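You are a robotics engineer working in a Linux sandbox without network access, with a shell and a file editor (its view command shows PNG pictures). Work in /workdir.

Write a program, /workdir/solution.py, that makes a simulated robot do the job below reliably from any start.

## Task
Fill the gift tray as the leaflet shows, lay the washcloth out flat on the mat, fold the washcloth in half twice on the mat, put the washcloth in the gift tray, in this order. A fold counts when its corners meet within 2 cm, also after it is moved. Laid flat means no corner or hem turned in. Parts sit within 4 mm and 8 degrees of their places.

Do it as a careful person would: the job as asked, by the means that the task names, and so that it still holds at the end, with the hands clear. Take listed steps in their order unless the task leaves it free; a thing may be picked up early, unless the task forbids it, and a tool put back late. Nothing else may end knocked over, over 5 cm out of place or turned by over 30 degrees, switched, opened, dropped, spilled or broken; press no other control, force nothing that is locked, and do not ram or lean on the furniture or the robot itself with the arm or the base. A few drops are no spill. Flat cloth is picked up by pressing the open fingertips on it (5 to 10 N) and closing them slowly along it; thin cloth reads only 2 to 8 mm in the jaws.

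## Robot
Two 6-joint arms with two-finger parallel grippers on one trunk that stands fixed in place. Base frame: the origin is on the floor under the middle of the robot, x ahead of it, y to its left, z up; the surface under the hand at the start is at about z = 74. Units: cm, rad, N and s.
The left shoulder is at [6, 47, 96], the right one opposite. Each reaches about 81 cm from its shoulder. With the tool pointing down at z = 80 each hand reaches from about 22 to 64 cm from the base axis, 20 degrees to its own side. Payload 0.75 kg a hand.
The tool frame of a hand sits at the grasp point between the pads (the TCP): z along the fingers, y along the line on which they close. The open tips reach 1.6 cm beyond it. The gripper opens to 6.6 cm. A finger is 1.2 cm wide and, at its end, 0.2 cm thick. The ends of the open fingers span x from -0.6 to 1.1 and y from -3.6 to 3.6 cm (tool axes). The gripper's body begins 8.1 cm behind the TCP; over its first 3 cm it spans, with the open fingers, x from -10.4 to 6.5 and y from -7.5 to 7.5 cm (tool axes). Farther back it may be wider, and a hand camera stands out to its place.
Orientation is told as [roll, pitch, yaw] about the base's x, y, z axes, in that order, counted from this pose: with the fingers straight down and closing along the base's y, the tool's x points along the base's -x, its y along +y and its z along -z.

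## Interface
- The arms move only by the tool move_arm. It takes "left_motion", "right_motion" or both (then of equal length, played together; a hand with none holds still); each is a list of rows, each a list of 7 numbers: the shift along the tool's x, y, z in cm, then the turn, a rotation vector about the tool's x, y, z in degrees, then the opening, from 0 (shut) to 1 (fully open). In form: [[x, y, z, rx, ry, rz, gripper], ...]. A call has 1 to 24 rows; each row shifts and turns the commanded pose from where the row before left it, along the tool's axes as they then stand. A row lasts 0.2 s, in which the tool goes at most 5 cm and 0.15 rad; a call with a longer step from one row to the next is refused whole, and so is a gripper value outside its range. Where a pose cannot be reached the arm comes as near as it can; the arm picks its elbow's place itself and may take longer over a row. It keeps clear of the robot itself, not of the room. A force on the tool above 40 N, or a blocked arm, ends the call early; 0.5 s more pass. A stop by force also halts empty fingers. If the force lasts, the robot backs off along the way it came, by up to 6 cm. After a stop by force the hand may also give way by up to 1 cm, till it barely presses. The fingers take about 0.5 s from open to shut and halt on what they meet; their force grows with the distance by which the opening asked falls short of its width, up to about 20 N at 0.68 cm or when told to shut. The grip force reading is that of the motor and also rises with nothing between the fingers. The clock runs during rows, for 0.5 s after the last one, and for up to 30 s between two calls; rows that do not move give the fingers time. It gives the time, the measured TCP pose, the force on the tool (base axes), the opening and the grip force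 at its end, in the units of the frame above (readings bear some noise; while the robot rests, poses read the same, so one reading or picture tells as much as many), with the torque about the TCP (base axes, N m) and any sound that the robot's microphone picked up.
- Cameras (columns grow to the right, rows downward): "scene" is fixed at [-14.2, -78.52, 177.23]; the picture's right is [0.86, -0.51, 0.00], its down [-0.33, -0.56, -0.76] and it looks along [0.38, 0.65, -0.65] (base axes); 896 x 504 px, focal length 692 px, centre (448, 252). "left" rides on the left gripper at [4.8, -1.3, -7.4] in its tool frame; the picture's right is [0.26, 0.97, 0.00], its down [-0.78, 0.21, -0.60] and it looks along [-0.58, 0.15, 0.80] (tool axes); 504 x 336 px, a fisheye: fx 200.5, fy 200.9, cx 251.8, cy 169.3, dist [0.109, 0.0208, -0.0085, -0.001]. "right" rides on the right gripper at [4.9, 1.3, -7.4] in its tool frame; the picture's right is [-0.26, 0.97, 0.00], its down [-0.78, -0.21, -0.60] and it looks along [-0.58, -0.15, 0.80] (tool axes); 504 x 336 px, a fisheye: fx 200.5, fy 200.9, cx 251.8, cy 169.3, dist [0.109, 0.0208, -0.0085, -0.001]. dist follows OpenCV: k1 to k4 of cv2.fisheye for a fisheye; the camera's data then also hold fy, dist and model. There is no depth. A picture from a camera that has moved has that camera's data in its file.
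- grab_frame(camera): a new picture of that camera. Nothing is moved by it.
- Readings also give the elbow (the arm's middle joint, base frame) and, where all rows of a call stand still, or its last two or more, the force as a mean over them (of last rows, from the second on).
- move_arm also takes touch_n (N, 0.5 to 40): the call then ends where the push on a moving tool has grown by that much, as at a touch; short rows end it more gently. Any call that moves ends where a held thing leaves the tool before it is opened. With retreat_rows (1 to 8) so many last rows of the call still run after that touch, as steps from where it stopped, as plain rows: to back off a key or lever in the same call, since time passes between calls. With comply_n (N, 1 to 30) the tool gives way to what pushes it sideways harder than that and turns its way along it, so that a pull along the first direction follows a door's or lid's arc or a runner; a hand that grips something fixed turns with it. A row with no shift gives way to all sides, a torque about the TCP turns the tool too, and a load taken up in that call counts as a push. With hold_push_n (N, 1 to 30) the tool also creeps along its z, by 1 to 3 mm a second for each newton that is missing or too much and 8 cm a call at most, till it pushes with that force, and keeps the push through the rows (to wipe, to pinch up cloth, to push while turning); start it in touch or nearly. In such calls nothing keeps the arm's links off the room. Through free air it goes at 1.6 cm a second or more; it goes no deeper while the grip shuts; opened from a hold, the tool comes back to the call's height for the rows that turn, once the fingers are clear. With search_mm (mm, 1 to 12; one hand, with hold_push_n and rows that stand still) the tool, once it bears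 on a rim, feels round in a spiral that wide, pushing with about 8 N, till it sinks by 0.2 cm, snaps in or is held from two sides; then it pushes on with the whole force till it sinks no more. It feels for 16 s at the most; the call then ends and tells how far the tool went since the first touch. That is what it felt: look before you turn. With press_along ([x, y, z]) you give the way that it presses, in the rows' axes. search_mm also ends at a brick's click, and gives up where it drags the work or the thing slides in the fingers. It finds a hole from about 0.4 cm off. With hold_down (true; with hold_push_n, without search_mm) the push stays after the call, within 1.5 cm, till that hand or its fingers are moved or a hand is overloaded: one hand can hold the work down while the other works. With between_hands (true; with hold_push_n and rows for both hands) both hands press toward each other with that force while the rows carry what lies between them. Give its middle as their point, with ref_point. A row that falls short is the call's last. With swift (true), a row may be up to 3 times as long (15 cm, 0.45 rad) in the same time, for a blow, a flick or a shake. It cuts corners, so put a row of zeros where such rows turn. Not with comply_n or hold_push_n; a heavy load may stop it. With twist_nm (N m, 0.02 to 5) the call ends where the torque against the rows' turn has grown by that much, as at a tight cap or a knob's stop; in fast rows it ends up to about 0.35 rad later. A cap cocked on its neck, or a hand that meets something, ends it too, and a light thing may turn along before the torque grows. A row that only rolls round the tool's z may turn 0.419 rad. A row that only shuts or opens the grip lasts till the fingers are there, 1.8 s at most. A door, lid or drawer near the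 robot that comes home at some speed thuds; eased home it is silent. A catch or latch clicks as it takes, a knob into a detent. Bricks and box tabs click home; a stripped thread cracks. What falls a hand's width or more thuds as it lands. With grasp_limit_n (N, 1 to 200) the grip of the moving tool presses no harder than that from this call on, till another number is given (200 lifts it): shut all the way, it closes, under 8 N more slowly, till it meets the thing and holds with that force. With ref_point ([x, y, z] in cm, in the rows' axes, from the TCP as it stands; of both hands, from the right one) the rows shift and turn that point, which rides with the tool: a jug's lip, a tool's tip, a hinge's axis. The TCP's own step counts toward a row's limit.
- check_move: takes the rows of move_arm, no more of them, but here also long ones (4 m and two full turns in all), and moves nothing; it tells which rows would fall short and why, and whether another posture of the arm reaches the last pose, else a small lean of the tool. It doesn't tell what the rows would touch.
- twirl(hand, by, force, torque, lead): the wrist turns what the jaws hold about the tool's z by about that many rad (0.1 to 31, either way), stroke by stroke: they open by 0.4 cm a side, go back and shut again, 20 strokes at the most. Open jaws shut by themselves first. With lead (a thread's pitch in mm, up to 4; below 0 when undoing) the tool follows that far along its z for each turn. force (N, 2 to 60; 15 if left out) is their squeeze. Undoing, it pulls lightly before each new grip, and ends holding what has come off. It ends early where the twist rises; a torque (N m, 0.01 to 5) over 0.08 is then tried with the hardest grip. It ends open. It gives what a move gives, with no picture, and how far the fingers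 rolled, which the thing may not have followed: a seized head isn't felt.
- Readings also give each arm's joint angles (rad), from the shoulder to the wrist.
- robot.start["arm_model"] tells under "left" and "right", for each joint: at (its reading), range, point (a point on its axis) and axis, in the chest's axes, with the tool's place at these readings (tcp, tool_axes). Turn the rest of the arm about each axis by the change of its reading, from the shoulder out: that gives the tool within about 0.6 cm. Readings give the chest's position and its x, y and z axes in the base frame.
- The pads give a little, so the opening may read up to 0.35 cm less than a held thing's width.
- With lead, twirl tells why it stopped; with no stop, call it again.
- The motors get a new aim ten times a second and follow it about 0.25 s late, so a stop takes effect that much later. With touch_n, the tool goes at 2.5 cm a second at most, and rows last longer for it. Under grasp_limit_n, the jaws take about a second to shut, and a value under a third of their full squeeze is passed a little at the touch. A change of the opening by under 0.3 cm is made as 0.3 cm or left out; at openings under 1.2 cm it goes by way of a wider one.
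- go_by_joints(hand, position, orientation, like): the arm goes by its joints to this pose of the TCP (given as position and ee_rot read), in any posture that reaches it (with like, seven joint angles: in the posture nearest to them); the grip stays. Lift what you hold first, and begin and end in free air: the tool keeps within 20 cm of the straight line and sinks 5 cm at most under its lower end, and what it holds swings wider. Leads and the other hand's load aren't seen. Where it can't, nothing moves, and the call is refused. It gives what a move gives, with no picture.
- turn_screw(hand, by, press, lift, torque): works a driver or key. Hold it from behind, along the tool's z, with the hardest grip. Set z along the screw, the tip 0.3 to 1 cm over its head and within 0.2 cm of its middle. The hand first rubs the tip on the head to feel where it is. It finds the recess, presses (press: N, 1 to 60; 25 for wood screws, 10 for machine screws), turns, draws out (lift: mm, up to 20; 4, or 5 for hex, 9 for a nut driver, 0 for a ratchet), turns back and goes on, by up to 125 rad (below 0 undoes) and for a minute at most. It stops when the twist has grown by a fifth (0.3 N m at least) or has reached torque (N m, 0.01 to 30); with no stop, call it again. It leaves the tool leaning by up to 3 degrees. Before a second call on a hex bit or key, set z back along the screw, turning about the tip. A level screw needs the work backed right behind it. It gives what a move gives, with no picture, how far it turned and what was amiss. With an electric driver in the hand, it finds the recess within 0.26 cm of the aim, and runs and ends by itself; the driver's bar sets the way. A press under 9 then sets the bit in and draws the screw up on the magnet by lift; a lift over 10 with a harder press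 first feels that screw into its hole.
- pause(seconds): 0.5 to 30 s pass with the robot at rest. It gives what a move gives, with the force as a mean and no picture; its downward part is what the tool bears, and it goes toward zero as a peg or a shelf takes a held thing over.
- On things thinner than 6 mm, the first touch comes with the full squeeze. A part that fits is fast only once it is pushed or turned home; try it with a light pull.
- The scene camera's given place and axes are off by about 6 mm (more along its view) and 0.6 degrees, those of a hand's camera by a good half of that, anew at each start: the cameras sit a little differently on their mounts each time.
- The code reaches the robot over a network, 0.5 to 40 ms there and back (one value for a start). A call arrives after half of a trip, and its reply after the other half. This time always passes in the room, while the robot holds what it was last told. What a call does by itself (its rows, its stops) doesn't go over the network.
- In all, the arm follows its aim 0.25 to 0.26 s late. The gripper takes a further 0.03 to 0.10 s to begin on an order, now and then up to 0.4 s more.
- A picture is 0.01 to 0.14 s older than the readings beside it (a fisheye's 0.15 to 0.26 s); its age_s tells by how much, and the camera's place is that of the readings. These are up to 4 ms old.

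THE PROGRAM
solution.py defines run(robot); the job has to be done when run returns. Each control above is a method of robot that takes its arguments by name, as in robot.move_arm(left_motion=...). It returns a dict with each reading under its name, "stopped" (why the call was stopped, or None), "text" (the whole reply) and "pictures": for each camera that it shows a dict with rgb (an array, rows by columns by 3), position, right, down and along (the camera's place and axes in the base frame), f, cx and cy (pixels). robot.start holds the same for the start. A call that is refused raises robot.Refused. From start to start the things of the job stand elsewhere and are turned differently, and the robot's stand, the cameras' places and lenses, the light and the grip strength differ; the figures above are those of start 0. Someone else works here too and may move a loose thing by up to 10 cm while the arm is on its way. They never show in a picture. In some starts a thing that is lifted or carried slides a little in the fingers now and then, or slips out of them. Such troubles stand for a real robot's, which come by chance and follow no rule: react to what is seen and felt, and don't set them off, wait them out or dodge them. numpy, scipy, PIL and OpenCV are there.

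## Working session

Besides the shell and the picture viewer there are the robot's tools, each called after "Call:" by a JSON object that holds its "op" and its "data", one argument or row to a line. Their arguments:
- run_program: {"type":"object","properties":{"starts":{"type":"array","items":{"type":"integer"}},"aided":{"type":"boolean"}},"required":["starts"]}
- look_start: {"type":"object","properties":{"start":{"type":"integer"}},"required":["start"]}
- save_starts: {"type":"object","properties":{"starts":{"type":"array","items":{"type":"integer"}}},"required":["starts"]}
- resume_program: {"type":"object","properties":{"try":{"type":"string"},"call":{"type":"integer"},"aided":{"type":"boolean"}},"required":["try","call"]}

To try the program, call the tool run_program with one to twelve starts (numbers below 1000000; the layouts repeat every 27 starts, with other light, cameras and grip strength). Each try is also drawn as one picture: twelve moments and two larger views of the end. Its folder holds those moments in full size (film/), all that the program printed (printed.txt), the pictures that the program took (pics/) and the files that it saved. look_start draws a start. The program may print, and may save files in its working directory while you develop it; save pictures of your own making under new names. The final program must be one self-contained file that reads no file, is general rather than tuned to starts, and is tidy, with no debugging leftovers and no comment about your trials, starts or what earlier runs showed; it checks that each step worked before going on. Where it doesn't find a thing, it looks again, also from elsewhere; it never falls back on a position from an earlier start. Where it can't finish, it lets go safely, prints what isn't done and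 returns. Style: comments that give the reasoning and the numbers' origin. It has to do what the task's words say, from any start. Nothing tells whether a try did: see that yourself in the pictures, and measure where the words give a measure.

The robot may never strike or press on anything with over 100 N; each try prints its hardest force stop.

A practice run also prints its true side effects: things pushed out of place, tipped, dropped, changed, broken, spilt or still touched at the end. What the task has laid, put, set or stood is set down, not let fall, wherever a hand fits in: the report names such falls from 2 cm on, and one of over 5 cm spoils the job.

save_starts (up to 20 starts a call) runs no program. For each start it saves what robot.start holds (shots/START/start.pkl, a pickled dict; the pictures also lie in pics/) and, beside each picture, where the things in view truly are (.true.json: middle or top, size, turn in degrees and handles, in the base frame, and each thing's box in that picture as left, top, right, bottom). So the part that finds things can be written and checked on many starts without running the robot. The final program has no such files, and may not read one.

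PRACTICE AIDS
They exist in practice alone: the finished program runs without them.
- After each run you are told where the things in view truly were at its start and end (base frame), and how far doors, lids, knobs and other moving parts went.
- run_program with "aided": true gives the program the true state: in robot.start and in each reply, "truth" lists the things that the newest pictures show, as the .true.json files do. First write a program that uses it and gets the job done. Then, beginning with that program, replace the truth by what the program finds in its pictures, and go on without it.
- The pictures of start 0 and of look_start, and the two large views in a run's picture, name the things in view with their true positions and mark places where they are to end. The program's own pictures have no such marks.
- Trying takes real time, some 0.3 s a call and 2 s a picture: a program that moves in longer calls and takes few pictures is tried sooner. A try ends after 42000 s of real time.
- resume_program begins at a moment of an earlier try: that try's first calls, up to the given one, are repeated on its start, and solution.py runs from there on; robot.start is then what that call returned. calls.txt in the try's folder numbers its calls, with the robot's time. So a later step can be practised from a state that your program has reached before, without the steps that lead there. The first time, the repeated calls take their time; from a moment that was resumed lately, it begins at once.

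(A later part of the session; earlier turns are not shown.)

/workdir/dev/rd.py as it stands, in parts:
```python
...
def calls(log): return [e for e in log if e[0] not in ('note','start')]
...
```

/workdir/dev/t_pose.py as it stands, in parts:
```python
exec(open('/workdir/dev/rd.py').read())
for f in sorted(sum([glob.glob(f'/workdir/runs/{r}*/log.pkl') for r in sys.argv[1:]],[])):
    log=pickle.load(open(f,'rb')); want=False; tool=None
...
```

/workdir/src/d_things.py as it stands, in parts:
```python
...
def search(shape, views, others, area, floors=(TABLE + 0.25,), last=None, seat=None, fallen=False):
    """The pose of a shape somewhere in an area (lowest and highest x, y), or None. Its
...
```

Call:
{"op": "run_program", "data": {
  "starts": [325,337,343,334,341,332,338,348,349],
  "aided": true
}}

```text
start 325: the program ran to its end; ended at 754 s after 519 calls; force stops 0; side effects: none; picture: runs/026_start325/film.png
truly, at the start (base frame, cm): gift tray middle [40.0, -38.2, 75.2], turned -88.0 degrees; wooden insert middle [28.0, 31.2, 75.5], turned -89.0 degrees; lavender candle middle [32.7, -43.0, 77.0], turned -88.0 degrees; bath salts bottle middle [40.4, -33.7, 78.1], turned -88.0 degrees; lip balm middle [40.7, -42.7, 77.7], turned -88.0 degrees; honey soap middle [32.4, -34.5, 76.9], turned -80.0 degrees; gift card middle [38.0, 21.9, 78.3], turned -63.0 degrees; washcloth middle [50.0, 19.1, 76.3], its own corners [[49.2, 20.4, 74.3], [41.5, 13.3, 74.4], [58.6, 16.4, 74.6], [59.7, 24.1, 74.3]], 28% lying open; mat top [44.4, -6.0, 74.2], turned -90.0 degrees; gift tray top [36.7, -38.4, 74.5], turned -88.0 degrees; card rest middle [38.0, 21.9, 75.3], turned -63.0 degrees
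truly, at the end (base frame, cm): gift tray middle [42.3, -43.6, 75.2], turned -88.0 degrees; wooden insert middle [28.0, 31.2, 75.5], turned -89.0 degrees; lavender candle middle [35.0, -48.4, 77.0], turned -88.0 degrees; bath salts bottle middle [42.7, -39.1, 78.1], turned -88.0 degrees; lip balm middle [43.0, -48.1, 77.7], turned -88.0 degrees; honey soap middle [34.7, -39.9, 76.9], turned -80.0 degrees; gift card middle [38.0, 21.9, 78.3], turned -63.0 degrees; washcloth middle [33.6, 3.3, 75.7], its own corners [[25.1, 7.5, 75.4], [25.4, 6.8, 76.7], [23.4, 5.1, 74.3], [25.3, 7.5, 74.8]], 26% lying open; mat top [44.4, -6.0, 74.2], turned -90.0 degrees; gift tray top [39.0, -43.7, 74.5], turned -88.0 degrees; card rest middle [38.0, 21.9, 75.3], turned -63.0 degrees
sim 754.3 real 4358 cpu 28

start 337: the program ran to its end; ended at 776 s after 518 calls; force stops 0; side effects: none; picture: runs/026_start337/film.png
truly, at the start (base frame, cm): gift tray middle [52.0, -37.7, 75.2], turned -20.0 degrees; wooden insert middle [29.9, 41.4, 75.5], turned -86.0 degrees; lavender candle middle [53.7, -46.2, 77.0], turned -20.0 degrees; bath salts bottle middle [48.0, -35.7, 78.1], turned -20.0 degrees; lip balm middle [56.4, -38.7, 77.7], turned -20.0 degrees; honey soap middle [45.7, -43.4, 76.9], turned -12.0 degrees; gift card middle [46.0, 45.6, 78.3], turned -118.0 degrees; washcloth middle [50.8, 29.9, 76.1], its own corners [[48.9, 31.4, 74.3], [45.4, 20.2, 75.5], [60.4, 26.0, 74.3], [57.8, 38.4, 74.3]], 31% lying open; mat top [44.4, 4.0, 74.2], turned -90.0 degrees; gift tray top [50.9, -40.8, 74.5], turned -20.0 degrees
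truly, at the end (base frame, cm): gift tray middle [47.3, -37.8, 75.2], turned -20.0 degrees; wooden insert middle [29.9, 41.4, 75.5], turned -86.0 degrees; lavender candle middle [49.0, -46.4, 77.0], turned -20.0 degrees; bath salts bottle middle [43.3, -35.8, 78.1], turned -20.0 degrees; lip balm middle [51.7, -38.9, 77.7], turned -20.0 degrees; honey soap middle [41.0, -43.5, 76.9], turned -12.0 degrees; gift card middle [46.0, 45.6, 78.3], turned -118.0 degrees; washcloth middle [34.7, 1.3, 75.5], its own corners [[25.6, -3.5, 75.7], [26.5, -3.3, 77.6], [26.5, -4.0, 74.6], [27.4, -5.3, 74.9]], 27% lying open; mat top [44.4, 4.0, 74.2], turned -90.0 degrees; gift tray top [46.2, -40.9, 74.5], turned -20.0 degrees; card rest middle [46.0, 45.6, 75.3], turned -118.0 degrees
sim 774.2 real 4939 cpu 27

start 343: the program ran to its end; ended at 802 s after 541 calls; force stops 0; side effects: none; picture: runs/026_start343/film.png
truly, at the start (base frame, cm): gift tray middle [37.4, -45.6, 75.3], turned -169.0 degrees; wooden insert middle [24.8, 13.3, 75.5], turned -88.0 degrees; lavender candle middle [31.6, -39.1, 77.2], turned -169.0 degrees; bath salts bottle middle [42.0, -45.3, 78.2], turned -169.0 degrees; lip balm middle [33.1, -47.0, 77.8], turned -169.0 degrees; honey soap middle [39.9, -37.5, 77.1], turned -161.0 degrees; gift card middle [39.2, 16.3, 78.3], turned -101.0 degrees; washcloth middle [44.8, 11.4, 76.3], its own corners [[42.4, 13.2, 74.3], [37.4, 2.7, 75.3], [46.2, 3.3, 78.0], [53.8, 16.9, 74.3]], 31% lying open; mat top [39.4, -21.0, 74.2], turned -90.0 degrees; gift tray top [36.8, -42.4, 74.7], turned -169.0 degrees; card rest middle [39.2, 16.3, 75.3], turned -101.0 degrees; leaflet middle [68.7, -35.4, 87.3], turned -94.0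 degrees
truly, at the end (base frame, cm): gift tray middle [41.9, -57.5, 75.2], turned -169.0 degrees; wooden insert middle [24.8, 13.3, 75.5], turned -88.0 degrees; lavender candle middle [36.0, -51.0, 77.0], turned -169.0 degrees; bath salts bottle middle [46.3, -57.0, 78.1], turned -169.0 degrees; lip balm middle [37.5, -58.8, 77.7], turned -169.0 degrees; honey soap middle [44.4, -49.3, 76.9], turned -161.0 degrees; gift card middle [39.2, 16.3, 78.3], turned -101.0 degrees; washcloth middle [37.0, -10.4, 75.4], its own corners [[30.8, -4.9, 77.4], [29.6, -4.2, 75.6], [30.5, -1.8, 74.8], [29.5, -3.0, 74.5]], 29% lying open; mat top [39.4, -21.0, 74.2], turned -90.0 degrees; gift tray top [41.2, -54.2, 74.5], turned -169.0 degrees; card rest middle [39.2, 16.3, 75.3], turned -101.0 degrees; leaflet middle [68.7, -35.4, 87.3], turned -94.0 degrees
sim 801.0 real 4834 cpu 31

start 334: the program ran to its end; ended at 694 s after 477 calls; force stops 0; side effects: none; picture: runs/026_start334/film.png
truly, at the start (base frame, cm): gift tray middle [44.6, -36.6, 75.3], turned -21.0 degrees; wooden insert middle [25.6, 29.6, 75.5], turned -87.0 degrees; lavender candle middle [46.1, -45.2, 77.1], turned -21.0 degrees; bath salts bottle middle [40.5, -34.5, 78.2], turned -21.0 degrees; lip balm middle [49.0, -37.7, 77.8], turned -21.0 degrees; honey soap middle [38.2, -42.2, 77.0], turned -13.0 degrees; gift card middle [36.0, 33.9, 78.3], turned -78.0 degrees; washcloth middle [48.6, 19.3, 76.2], its own corners [[46.5, 21.1, 74.3], [41.6, 10.4, 74.7], [56.9, 16.6, 74.5], [57.7, 24.5, 74.3]], 30% lying open; mat top [39.4, -6.0, 74.2], turned -90.0 degrees; gift tray top [43.4, -39.6, 74.6], turned -21.0 degrees; card rest middle [36.0, 33.9, 75.3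], turned -78.0 degrees; leaflet middle [75.7, -12.5, 87.3], turned -100.0 degrees
truly, at the end (base frame, cm): gift tray middle [44.3, -47.5, 75.2], turned -20.0 degrees; wooden insert middle [25.6, 29.6, 75.5], turned -87.0 degrees; lavender candle middle [45.9, -56.1, 77.0], turned -20.0 degrees; bath salts bottle middle [40.3, -45.4, 78.1], turned -20.0 degrees; lip balm middle [48.7, -48.6, 77.7], turned -20.0 degrees; honey soap middle [38.0, -53.1, 76.9], turned -12.0 degrees; gift card middle [36.0, 33.9, 78.3], turned -78.0 degrees; washcloth middle [34.1, -1.0, 75.5], its own corners [[26.1, 2.4, 77.0], [26.0, 4.2, 75.9], [26.2, 5.5, 74.9], [24.8, 4.1, 74.6]], 27% lying open; mat top [39.4, -6.0, 74.2], turned -90.0 degrees; gift tray top [43.2, -50.6, 74.5], turned -20.0 degrees; card rest middle [36.0, 33.9, 75.3], turned -78.0 degrees
sim 692.7 real 3871 cpu 26

start 341: the program ran to its end; ended at 769 s after 525 calls; force stops 0; side effects: none; picture: runs/026_start341/film.png
truly, at the start (base frame, cm): gift tray middle [45.4, -29.6, 75.3], turned -50.0 degrees; wooden insert middle [24.7, 34.8, 75.5], turned -98.0 degrees; lavender candle middle [42.6, -37.9, 77.1], turned -50.0 degrees; bath salts bottle middle [42.9, -25.9, 78.3], turned -50.0 degrees; lip balm middle [48.7, -32.8, 77.8], turned -50.0 degrees; honey soap middle [37.1, -31.4, 77.0], turned -42.0 degrees; gift card middle [34.3, 34.8, 78.3], turned -81.0 degrees; washcloth middle [53.7, 27.7, 76.2], its own corners [[52.1, 29.7, 74.3], [46.4, 18.6, 74.6], [57.3, 17.9, 78.8], [63.0, 34.5, 74.3]], 33% lying open; mat top [39.4, -1.0, 74.2], turned -90.0 degrees; gift tray top [42.9, -31.8, 74.6], turned -50.0 degrees; card rest middle [34.3, 34.8, 75.3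], turned -81.0 degrees
truly, at the end (base frame, cm): gift tray middle [45.1, -43.3, 75.2], turned -50.0 degrees; wooden insert middle [24.7, 34.8, 75.5], turned -98.0 degrees; lavender candle middle [42.4, -51.6, 77.0], turned -49.0 degrees; bath salts bottle middle [42.6, -39.6, 78.1], turned -49.0 degrees; lip balm middle [48.4, -46.4, 77.7], turned -50.0 degrees; honey soap middle [36.9, -45.2, 76.9], turned -42.0 degrees; gift card middle [34.3, 34.8, 78.3], turned -81.0 degrees; washcloth middle [37.6, 2.3, 75.5], its own corners [[30.6, 9.8, 75.8], [31.3, 10.0, 75.0], [30.0, 8.7, 74.5], [31.6, 9.2, 76.6]], 27% lying open; mat top [39.4, -1.0, 74.2], turned -90.0 degrees; gift tray top [42.6, -45.4, 74.5], turned -50.0 degrees; card rest middle [34.3, 34.8, 75.3], turned -81.0 degrees
sim 767.6 real 4294 cpu 29

start 332: the program ran to its end; ended at 916 s after 672 calls; force stops 0; side effects: none; picture: runs/026_start332/film.png
truly, at the start (base frame, cm): gift tray middle [47.2, -35.2, 75.4], turned 30.0 degrees; wooden insert middle [29.8, 11.8, 75.6], turned 118.0 degrees; lavender candle middle [54.9, -39.5, 77.1], turned 30.0 degrees; bath salts bottle middle [43.1, -37.1, 78.2], turned 30.0 degrees; lip balm middle [50.9, -32.6, 77.9], turned 30.0 degrees; honey soap middle [47.5, -43.7, 77.0], turned 38.0 degrees; gift card middle [31.7, 29.1, 78.3], turned -120.0 degrees; washcloth middle [51.5, 18.5, 76.4], its own corners [[50.0, 19.6, 74.2], [45.7, 8.0, 74.9], [60.7, 17.5, 74.6], [59.5, 25.7, 74.3]], 29% lying open; mat top [39.4, -11.0, 74.2], turned -90.0 degrees; gift tray top [48.9, -38.1, 74.6], turned 30.0 degrees; card rest middle [31.7, 29.1, 75.3], turned -120.0 degrees
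truly, at the end (base frame, cm): gift tray middle [47.1, -51.5, 75.2], turned 29.0 degrees; wooden insert middle [42.1, -42.7, 76.0], turned 29.0 degrees; lavender candle middle [35.9, -46.2, 78.4], turned 30.0 degrees; bath salts bottle middle [46.1, -40.4, 79.5], turned 30.0 degrees; lip balm middle [49.3, -38.6, 79.1], turned 36.0 degrees; honey soap middle [41.5, -44.1, 78.3], turned 29.0 degrees; gift card middle [40.4, -41.8, 79.4], turned 29.0 degrees; washcloth middle [49.0, -54.2, 76.1], its own corners [[46.8, -63.6, 76.5], [47.6, -63.1, 77.9], [46.4, -63.1, 75.3], [45.1, -63.0, 75.9]], 26% lying open; mat top [39.4, -11.0, 74.2], turned -90.0 degrees; gift tray top [48.6, -54.4, 74.5], turned 29.0 degrees; card rest middle [31.8, 29.1, 75.3], turned -120.0 degrees
sim 915.9 real 4335 cpu 33

start 338: the program ran to its end; ended at 748 s after 539 calls; force stops 0; side effects: none; picture: runs/026_start338/film.png
truly, at the start (base frame, cm): gift tray middle [40.7, -28.6, 75.3], turned -9.0 degrees; wooden insert middle [34.8, 20.6, 75.7], turned 78.0 degrees; lavender candle middle [44.0, -36.7, 77.1], turned -9.0 degrees; bath salts bottle middle [36.3, -27.5, 78.2], turned -9.0 degrees; lip balm middle [45.2, -28.9, 77.8], turned -9.0 degrees; honey soap middle [35.6, -35.4, 77.0], turned -1.0 degrees; gift card middle [29.5, 41.1, 78.3], turned -71.0 degrees; washcloth middle [55.1, 30.3, 76.1], its own corners [[53.6, 31.6, 74.3], [49.4, 21.1, 75.0], [64.4, 27.2, 74.3], [62.7, 38.4, 74.4]], 29% lying open; mat top [39.4, -1.0, 74.2], turned -90.0 degrees; gift tray top [40.2, -31.9, 74.6], turned -9.0 degrees; card rest middle [29.5, 41.1, 75.3], turned -71.0 degrees
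truly, at the end (base frame, cm): gift tray middle [39.5, -41.2, 75.2], turned -3.0 degrees; wooden insert middle [40.1, -31.0, 76.0], turned -4.0 degrees; lavender candle middle [32.9, -30.5, 78.4], turned -5.0 degrees; bath salts bottle middle [44.6, -31.2, 79.5], turned -3.0 degrees; lip balm middle [48.3, -31.6, 79.1], turned -3.0 degrees; honey soap middle [38.9, -31.9, 78.3], turned -5.0 degrees; gift card middle [39.2, -29.3, 79.4], turned -4.0 degrees; washcloth middle [38.1, -44.2, 76.3], its own corners [[45.4, -49.7, 74.8], [44.8, -51.4, 75.1], [44.5, -51.4, 75.6], [44.8, -50.8, 77.0]], 23% lying open; mat top [39.4, -1.0, 74.2], turned -90.0 degrees; card rest middle [29.3, 40.9, 75.3], turned -70.0 degrees
sim 748.0 real 3225 cpu 31

start 348: the program ran to its end; ended at 934 s after 683 calls; force stops 0; side effects: none; picture: runs/026_start348/film.png
truly, at the start (base frame, cm): gift tray middle [54.1, -34.1, 75.2], turned 28.0 degrees; wooden insert middle [32.8, 40.2, 75.5], turned -85.0 degrees; lavender candle middle [61.6, -38.6, 77.0], turned 28.0 degrees; bath salts bottle middle [49.9, -35.8, 78.1], turned 28.0 degrees; lip balm middle [57.9, -31.6, 77.7], turned 28.0 degrees; honey soap middle [54.1, -42.6, 76.9], turned 36.0 degrees; gift card middle [40.2, 39.2, 78.3], turned -83.0 degrees; washcloth middle [57.4, 46.6, 76.4], its own corners [[56.7, 47.4, 74.3], [49.3, 39.3, 74.3], [66.1, 47.0, 75.9], [67.4, 51.6, 74.3]], 26% lying open; mat top [49.4, 9.0, 74.2], turned -90.0 degrees; gift tray top [55.7, -37.0, 74.5], turned 28.0 degrees; card rest middle [40.2, 39.2, 75.3], turned -83.0 degrees
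truly, at the end (base frame, cm): gift tray middle [49.5, -34.0, 75.2], turned 28.0 degrees; wooden insert middle [44.7, -25.1, 76.0], turned 28.0 degrees; lavender candle middle [38.4, -28.4, 78.4], turned 26.0 degrees; bath salts bottle middle [48.9, -22.9, 79.5], turned 32.0 degrees; lip balm middle [52.0, -21.1, 79.1], turned 29.0 degrees; honey soap middle [44.2, -26.5, 78.3], turned 28.0 degrees; gift card middle [43.1, -24.1, 79.4], turned 27.0 degrees; washcloth middle [37.3, -0.5, 75.5], its own corners [[28.4, -5.4, 74.3], [29.9, -7.1, 75.1], [28.9, -5.8, 76.7], [29.7, -5.5, 77.2]], 27% lying open; mat top [49.4, 9.0, 74.2], turned -90.0 degrees; gift tray top [51.0, -36.9, 74.5], turned 28.0 degrees; card rest middle [40.5, 39.3, 75.3], turned -82.0 degrees
sim 934.3 real 4692 cpu 36

start 349: the program ran to its end; ended at 157 s after 122 calls; force stops 0; side effects: gift insert is still touched; picture: runs/026_start349/film.png
truly, at the start (base frame, cm): gift tray middle [39.1, -32.8, 75.4], turned -132.0 degrees; wooden insert middle [25.2, 19.3, 75.5], turned -83.0 degrees; lavender candle middle [30.5, -31.2, 77.2], turned -132.0 degrees; bath salts bottle middle [42.5, -29.8, 78.3], turned -132.0 degrees; lip balm middle [36.5, -36.6, 77.8], turned -132.0 degrees; honey soap middle [36.1, -24.9, 77.2], turned -124.0 degrees; gift card middle [38.3, 29.0, 78.3], turned -79.0 degrees; washcloth middle [55.0, 19.5, 76.1], its own corners [[53.1, 21.9, 74.3], [47.4, 10.7, 76.3], [62.7, 13.0, 74.3], [64.8, 23.0, 74.3]], 31% lying open; mat top [39.4, -11.0, 74.2], turned -90.0 degrees; gift tray top [36.6, -30.6, 74.7], turned -132.0 degrees; card rest middle [38.3, 29.0, 75.3], turned -79.0 degrees; leaflet middle [74.6, -26.0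, 87.3], turned -90.0 degrees
truly, at the end (base frame, cm): gift tray middle [44.2, -50.1, 75.2], turned -131.0 degrees; wooden insert middle [47.1, 11.4, 99.1], turned -60.0 degrees; lavender candle middle [35.6, -48.6, 77.0], turned -131.0 degrees; bath salts bottle middle [47.6, -47.1, 78.1], turned -131.0 degrees; lip balm middle [41.7, -53.8, 77.7], turned -131.0 degrees; honey soap middle [41.2, -42.2, 76.9], turned -123.0 degrees; gift card middle [30.5, 0.4, 78.5], turned -78.0 degrees; washcloth middle [55.0, 19.5, 76.1], its own corners [[53.1, 21.9, 74.3], [47.4, 10.7, 76.3], [62.7, 13.0, 74.3], [64.8, 23.0, 74.3]], 31% lying open; mat top [39.4, -11.0, 74.2], turned -90.0 degrees; gift tray top [41.7, -47.9, 74.5], turned -131.0 degrees; card rest middle [30.5, 0.3, 75.5], turned -78.0 degrees; leaflet middle [74.6, -26.0, 87.3], turned -90.0 degrees
EXC Trouble('the insert was not found')
sim 157.0 real 539 cpu 22
```

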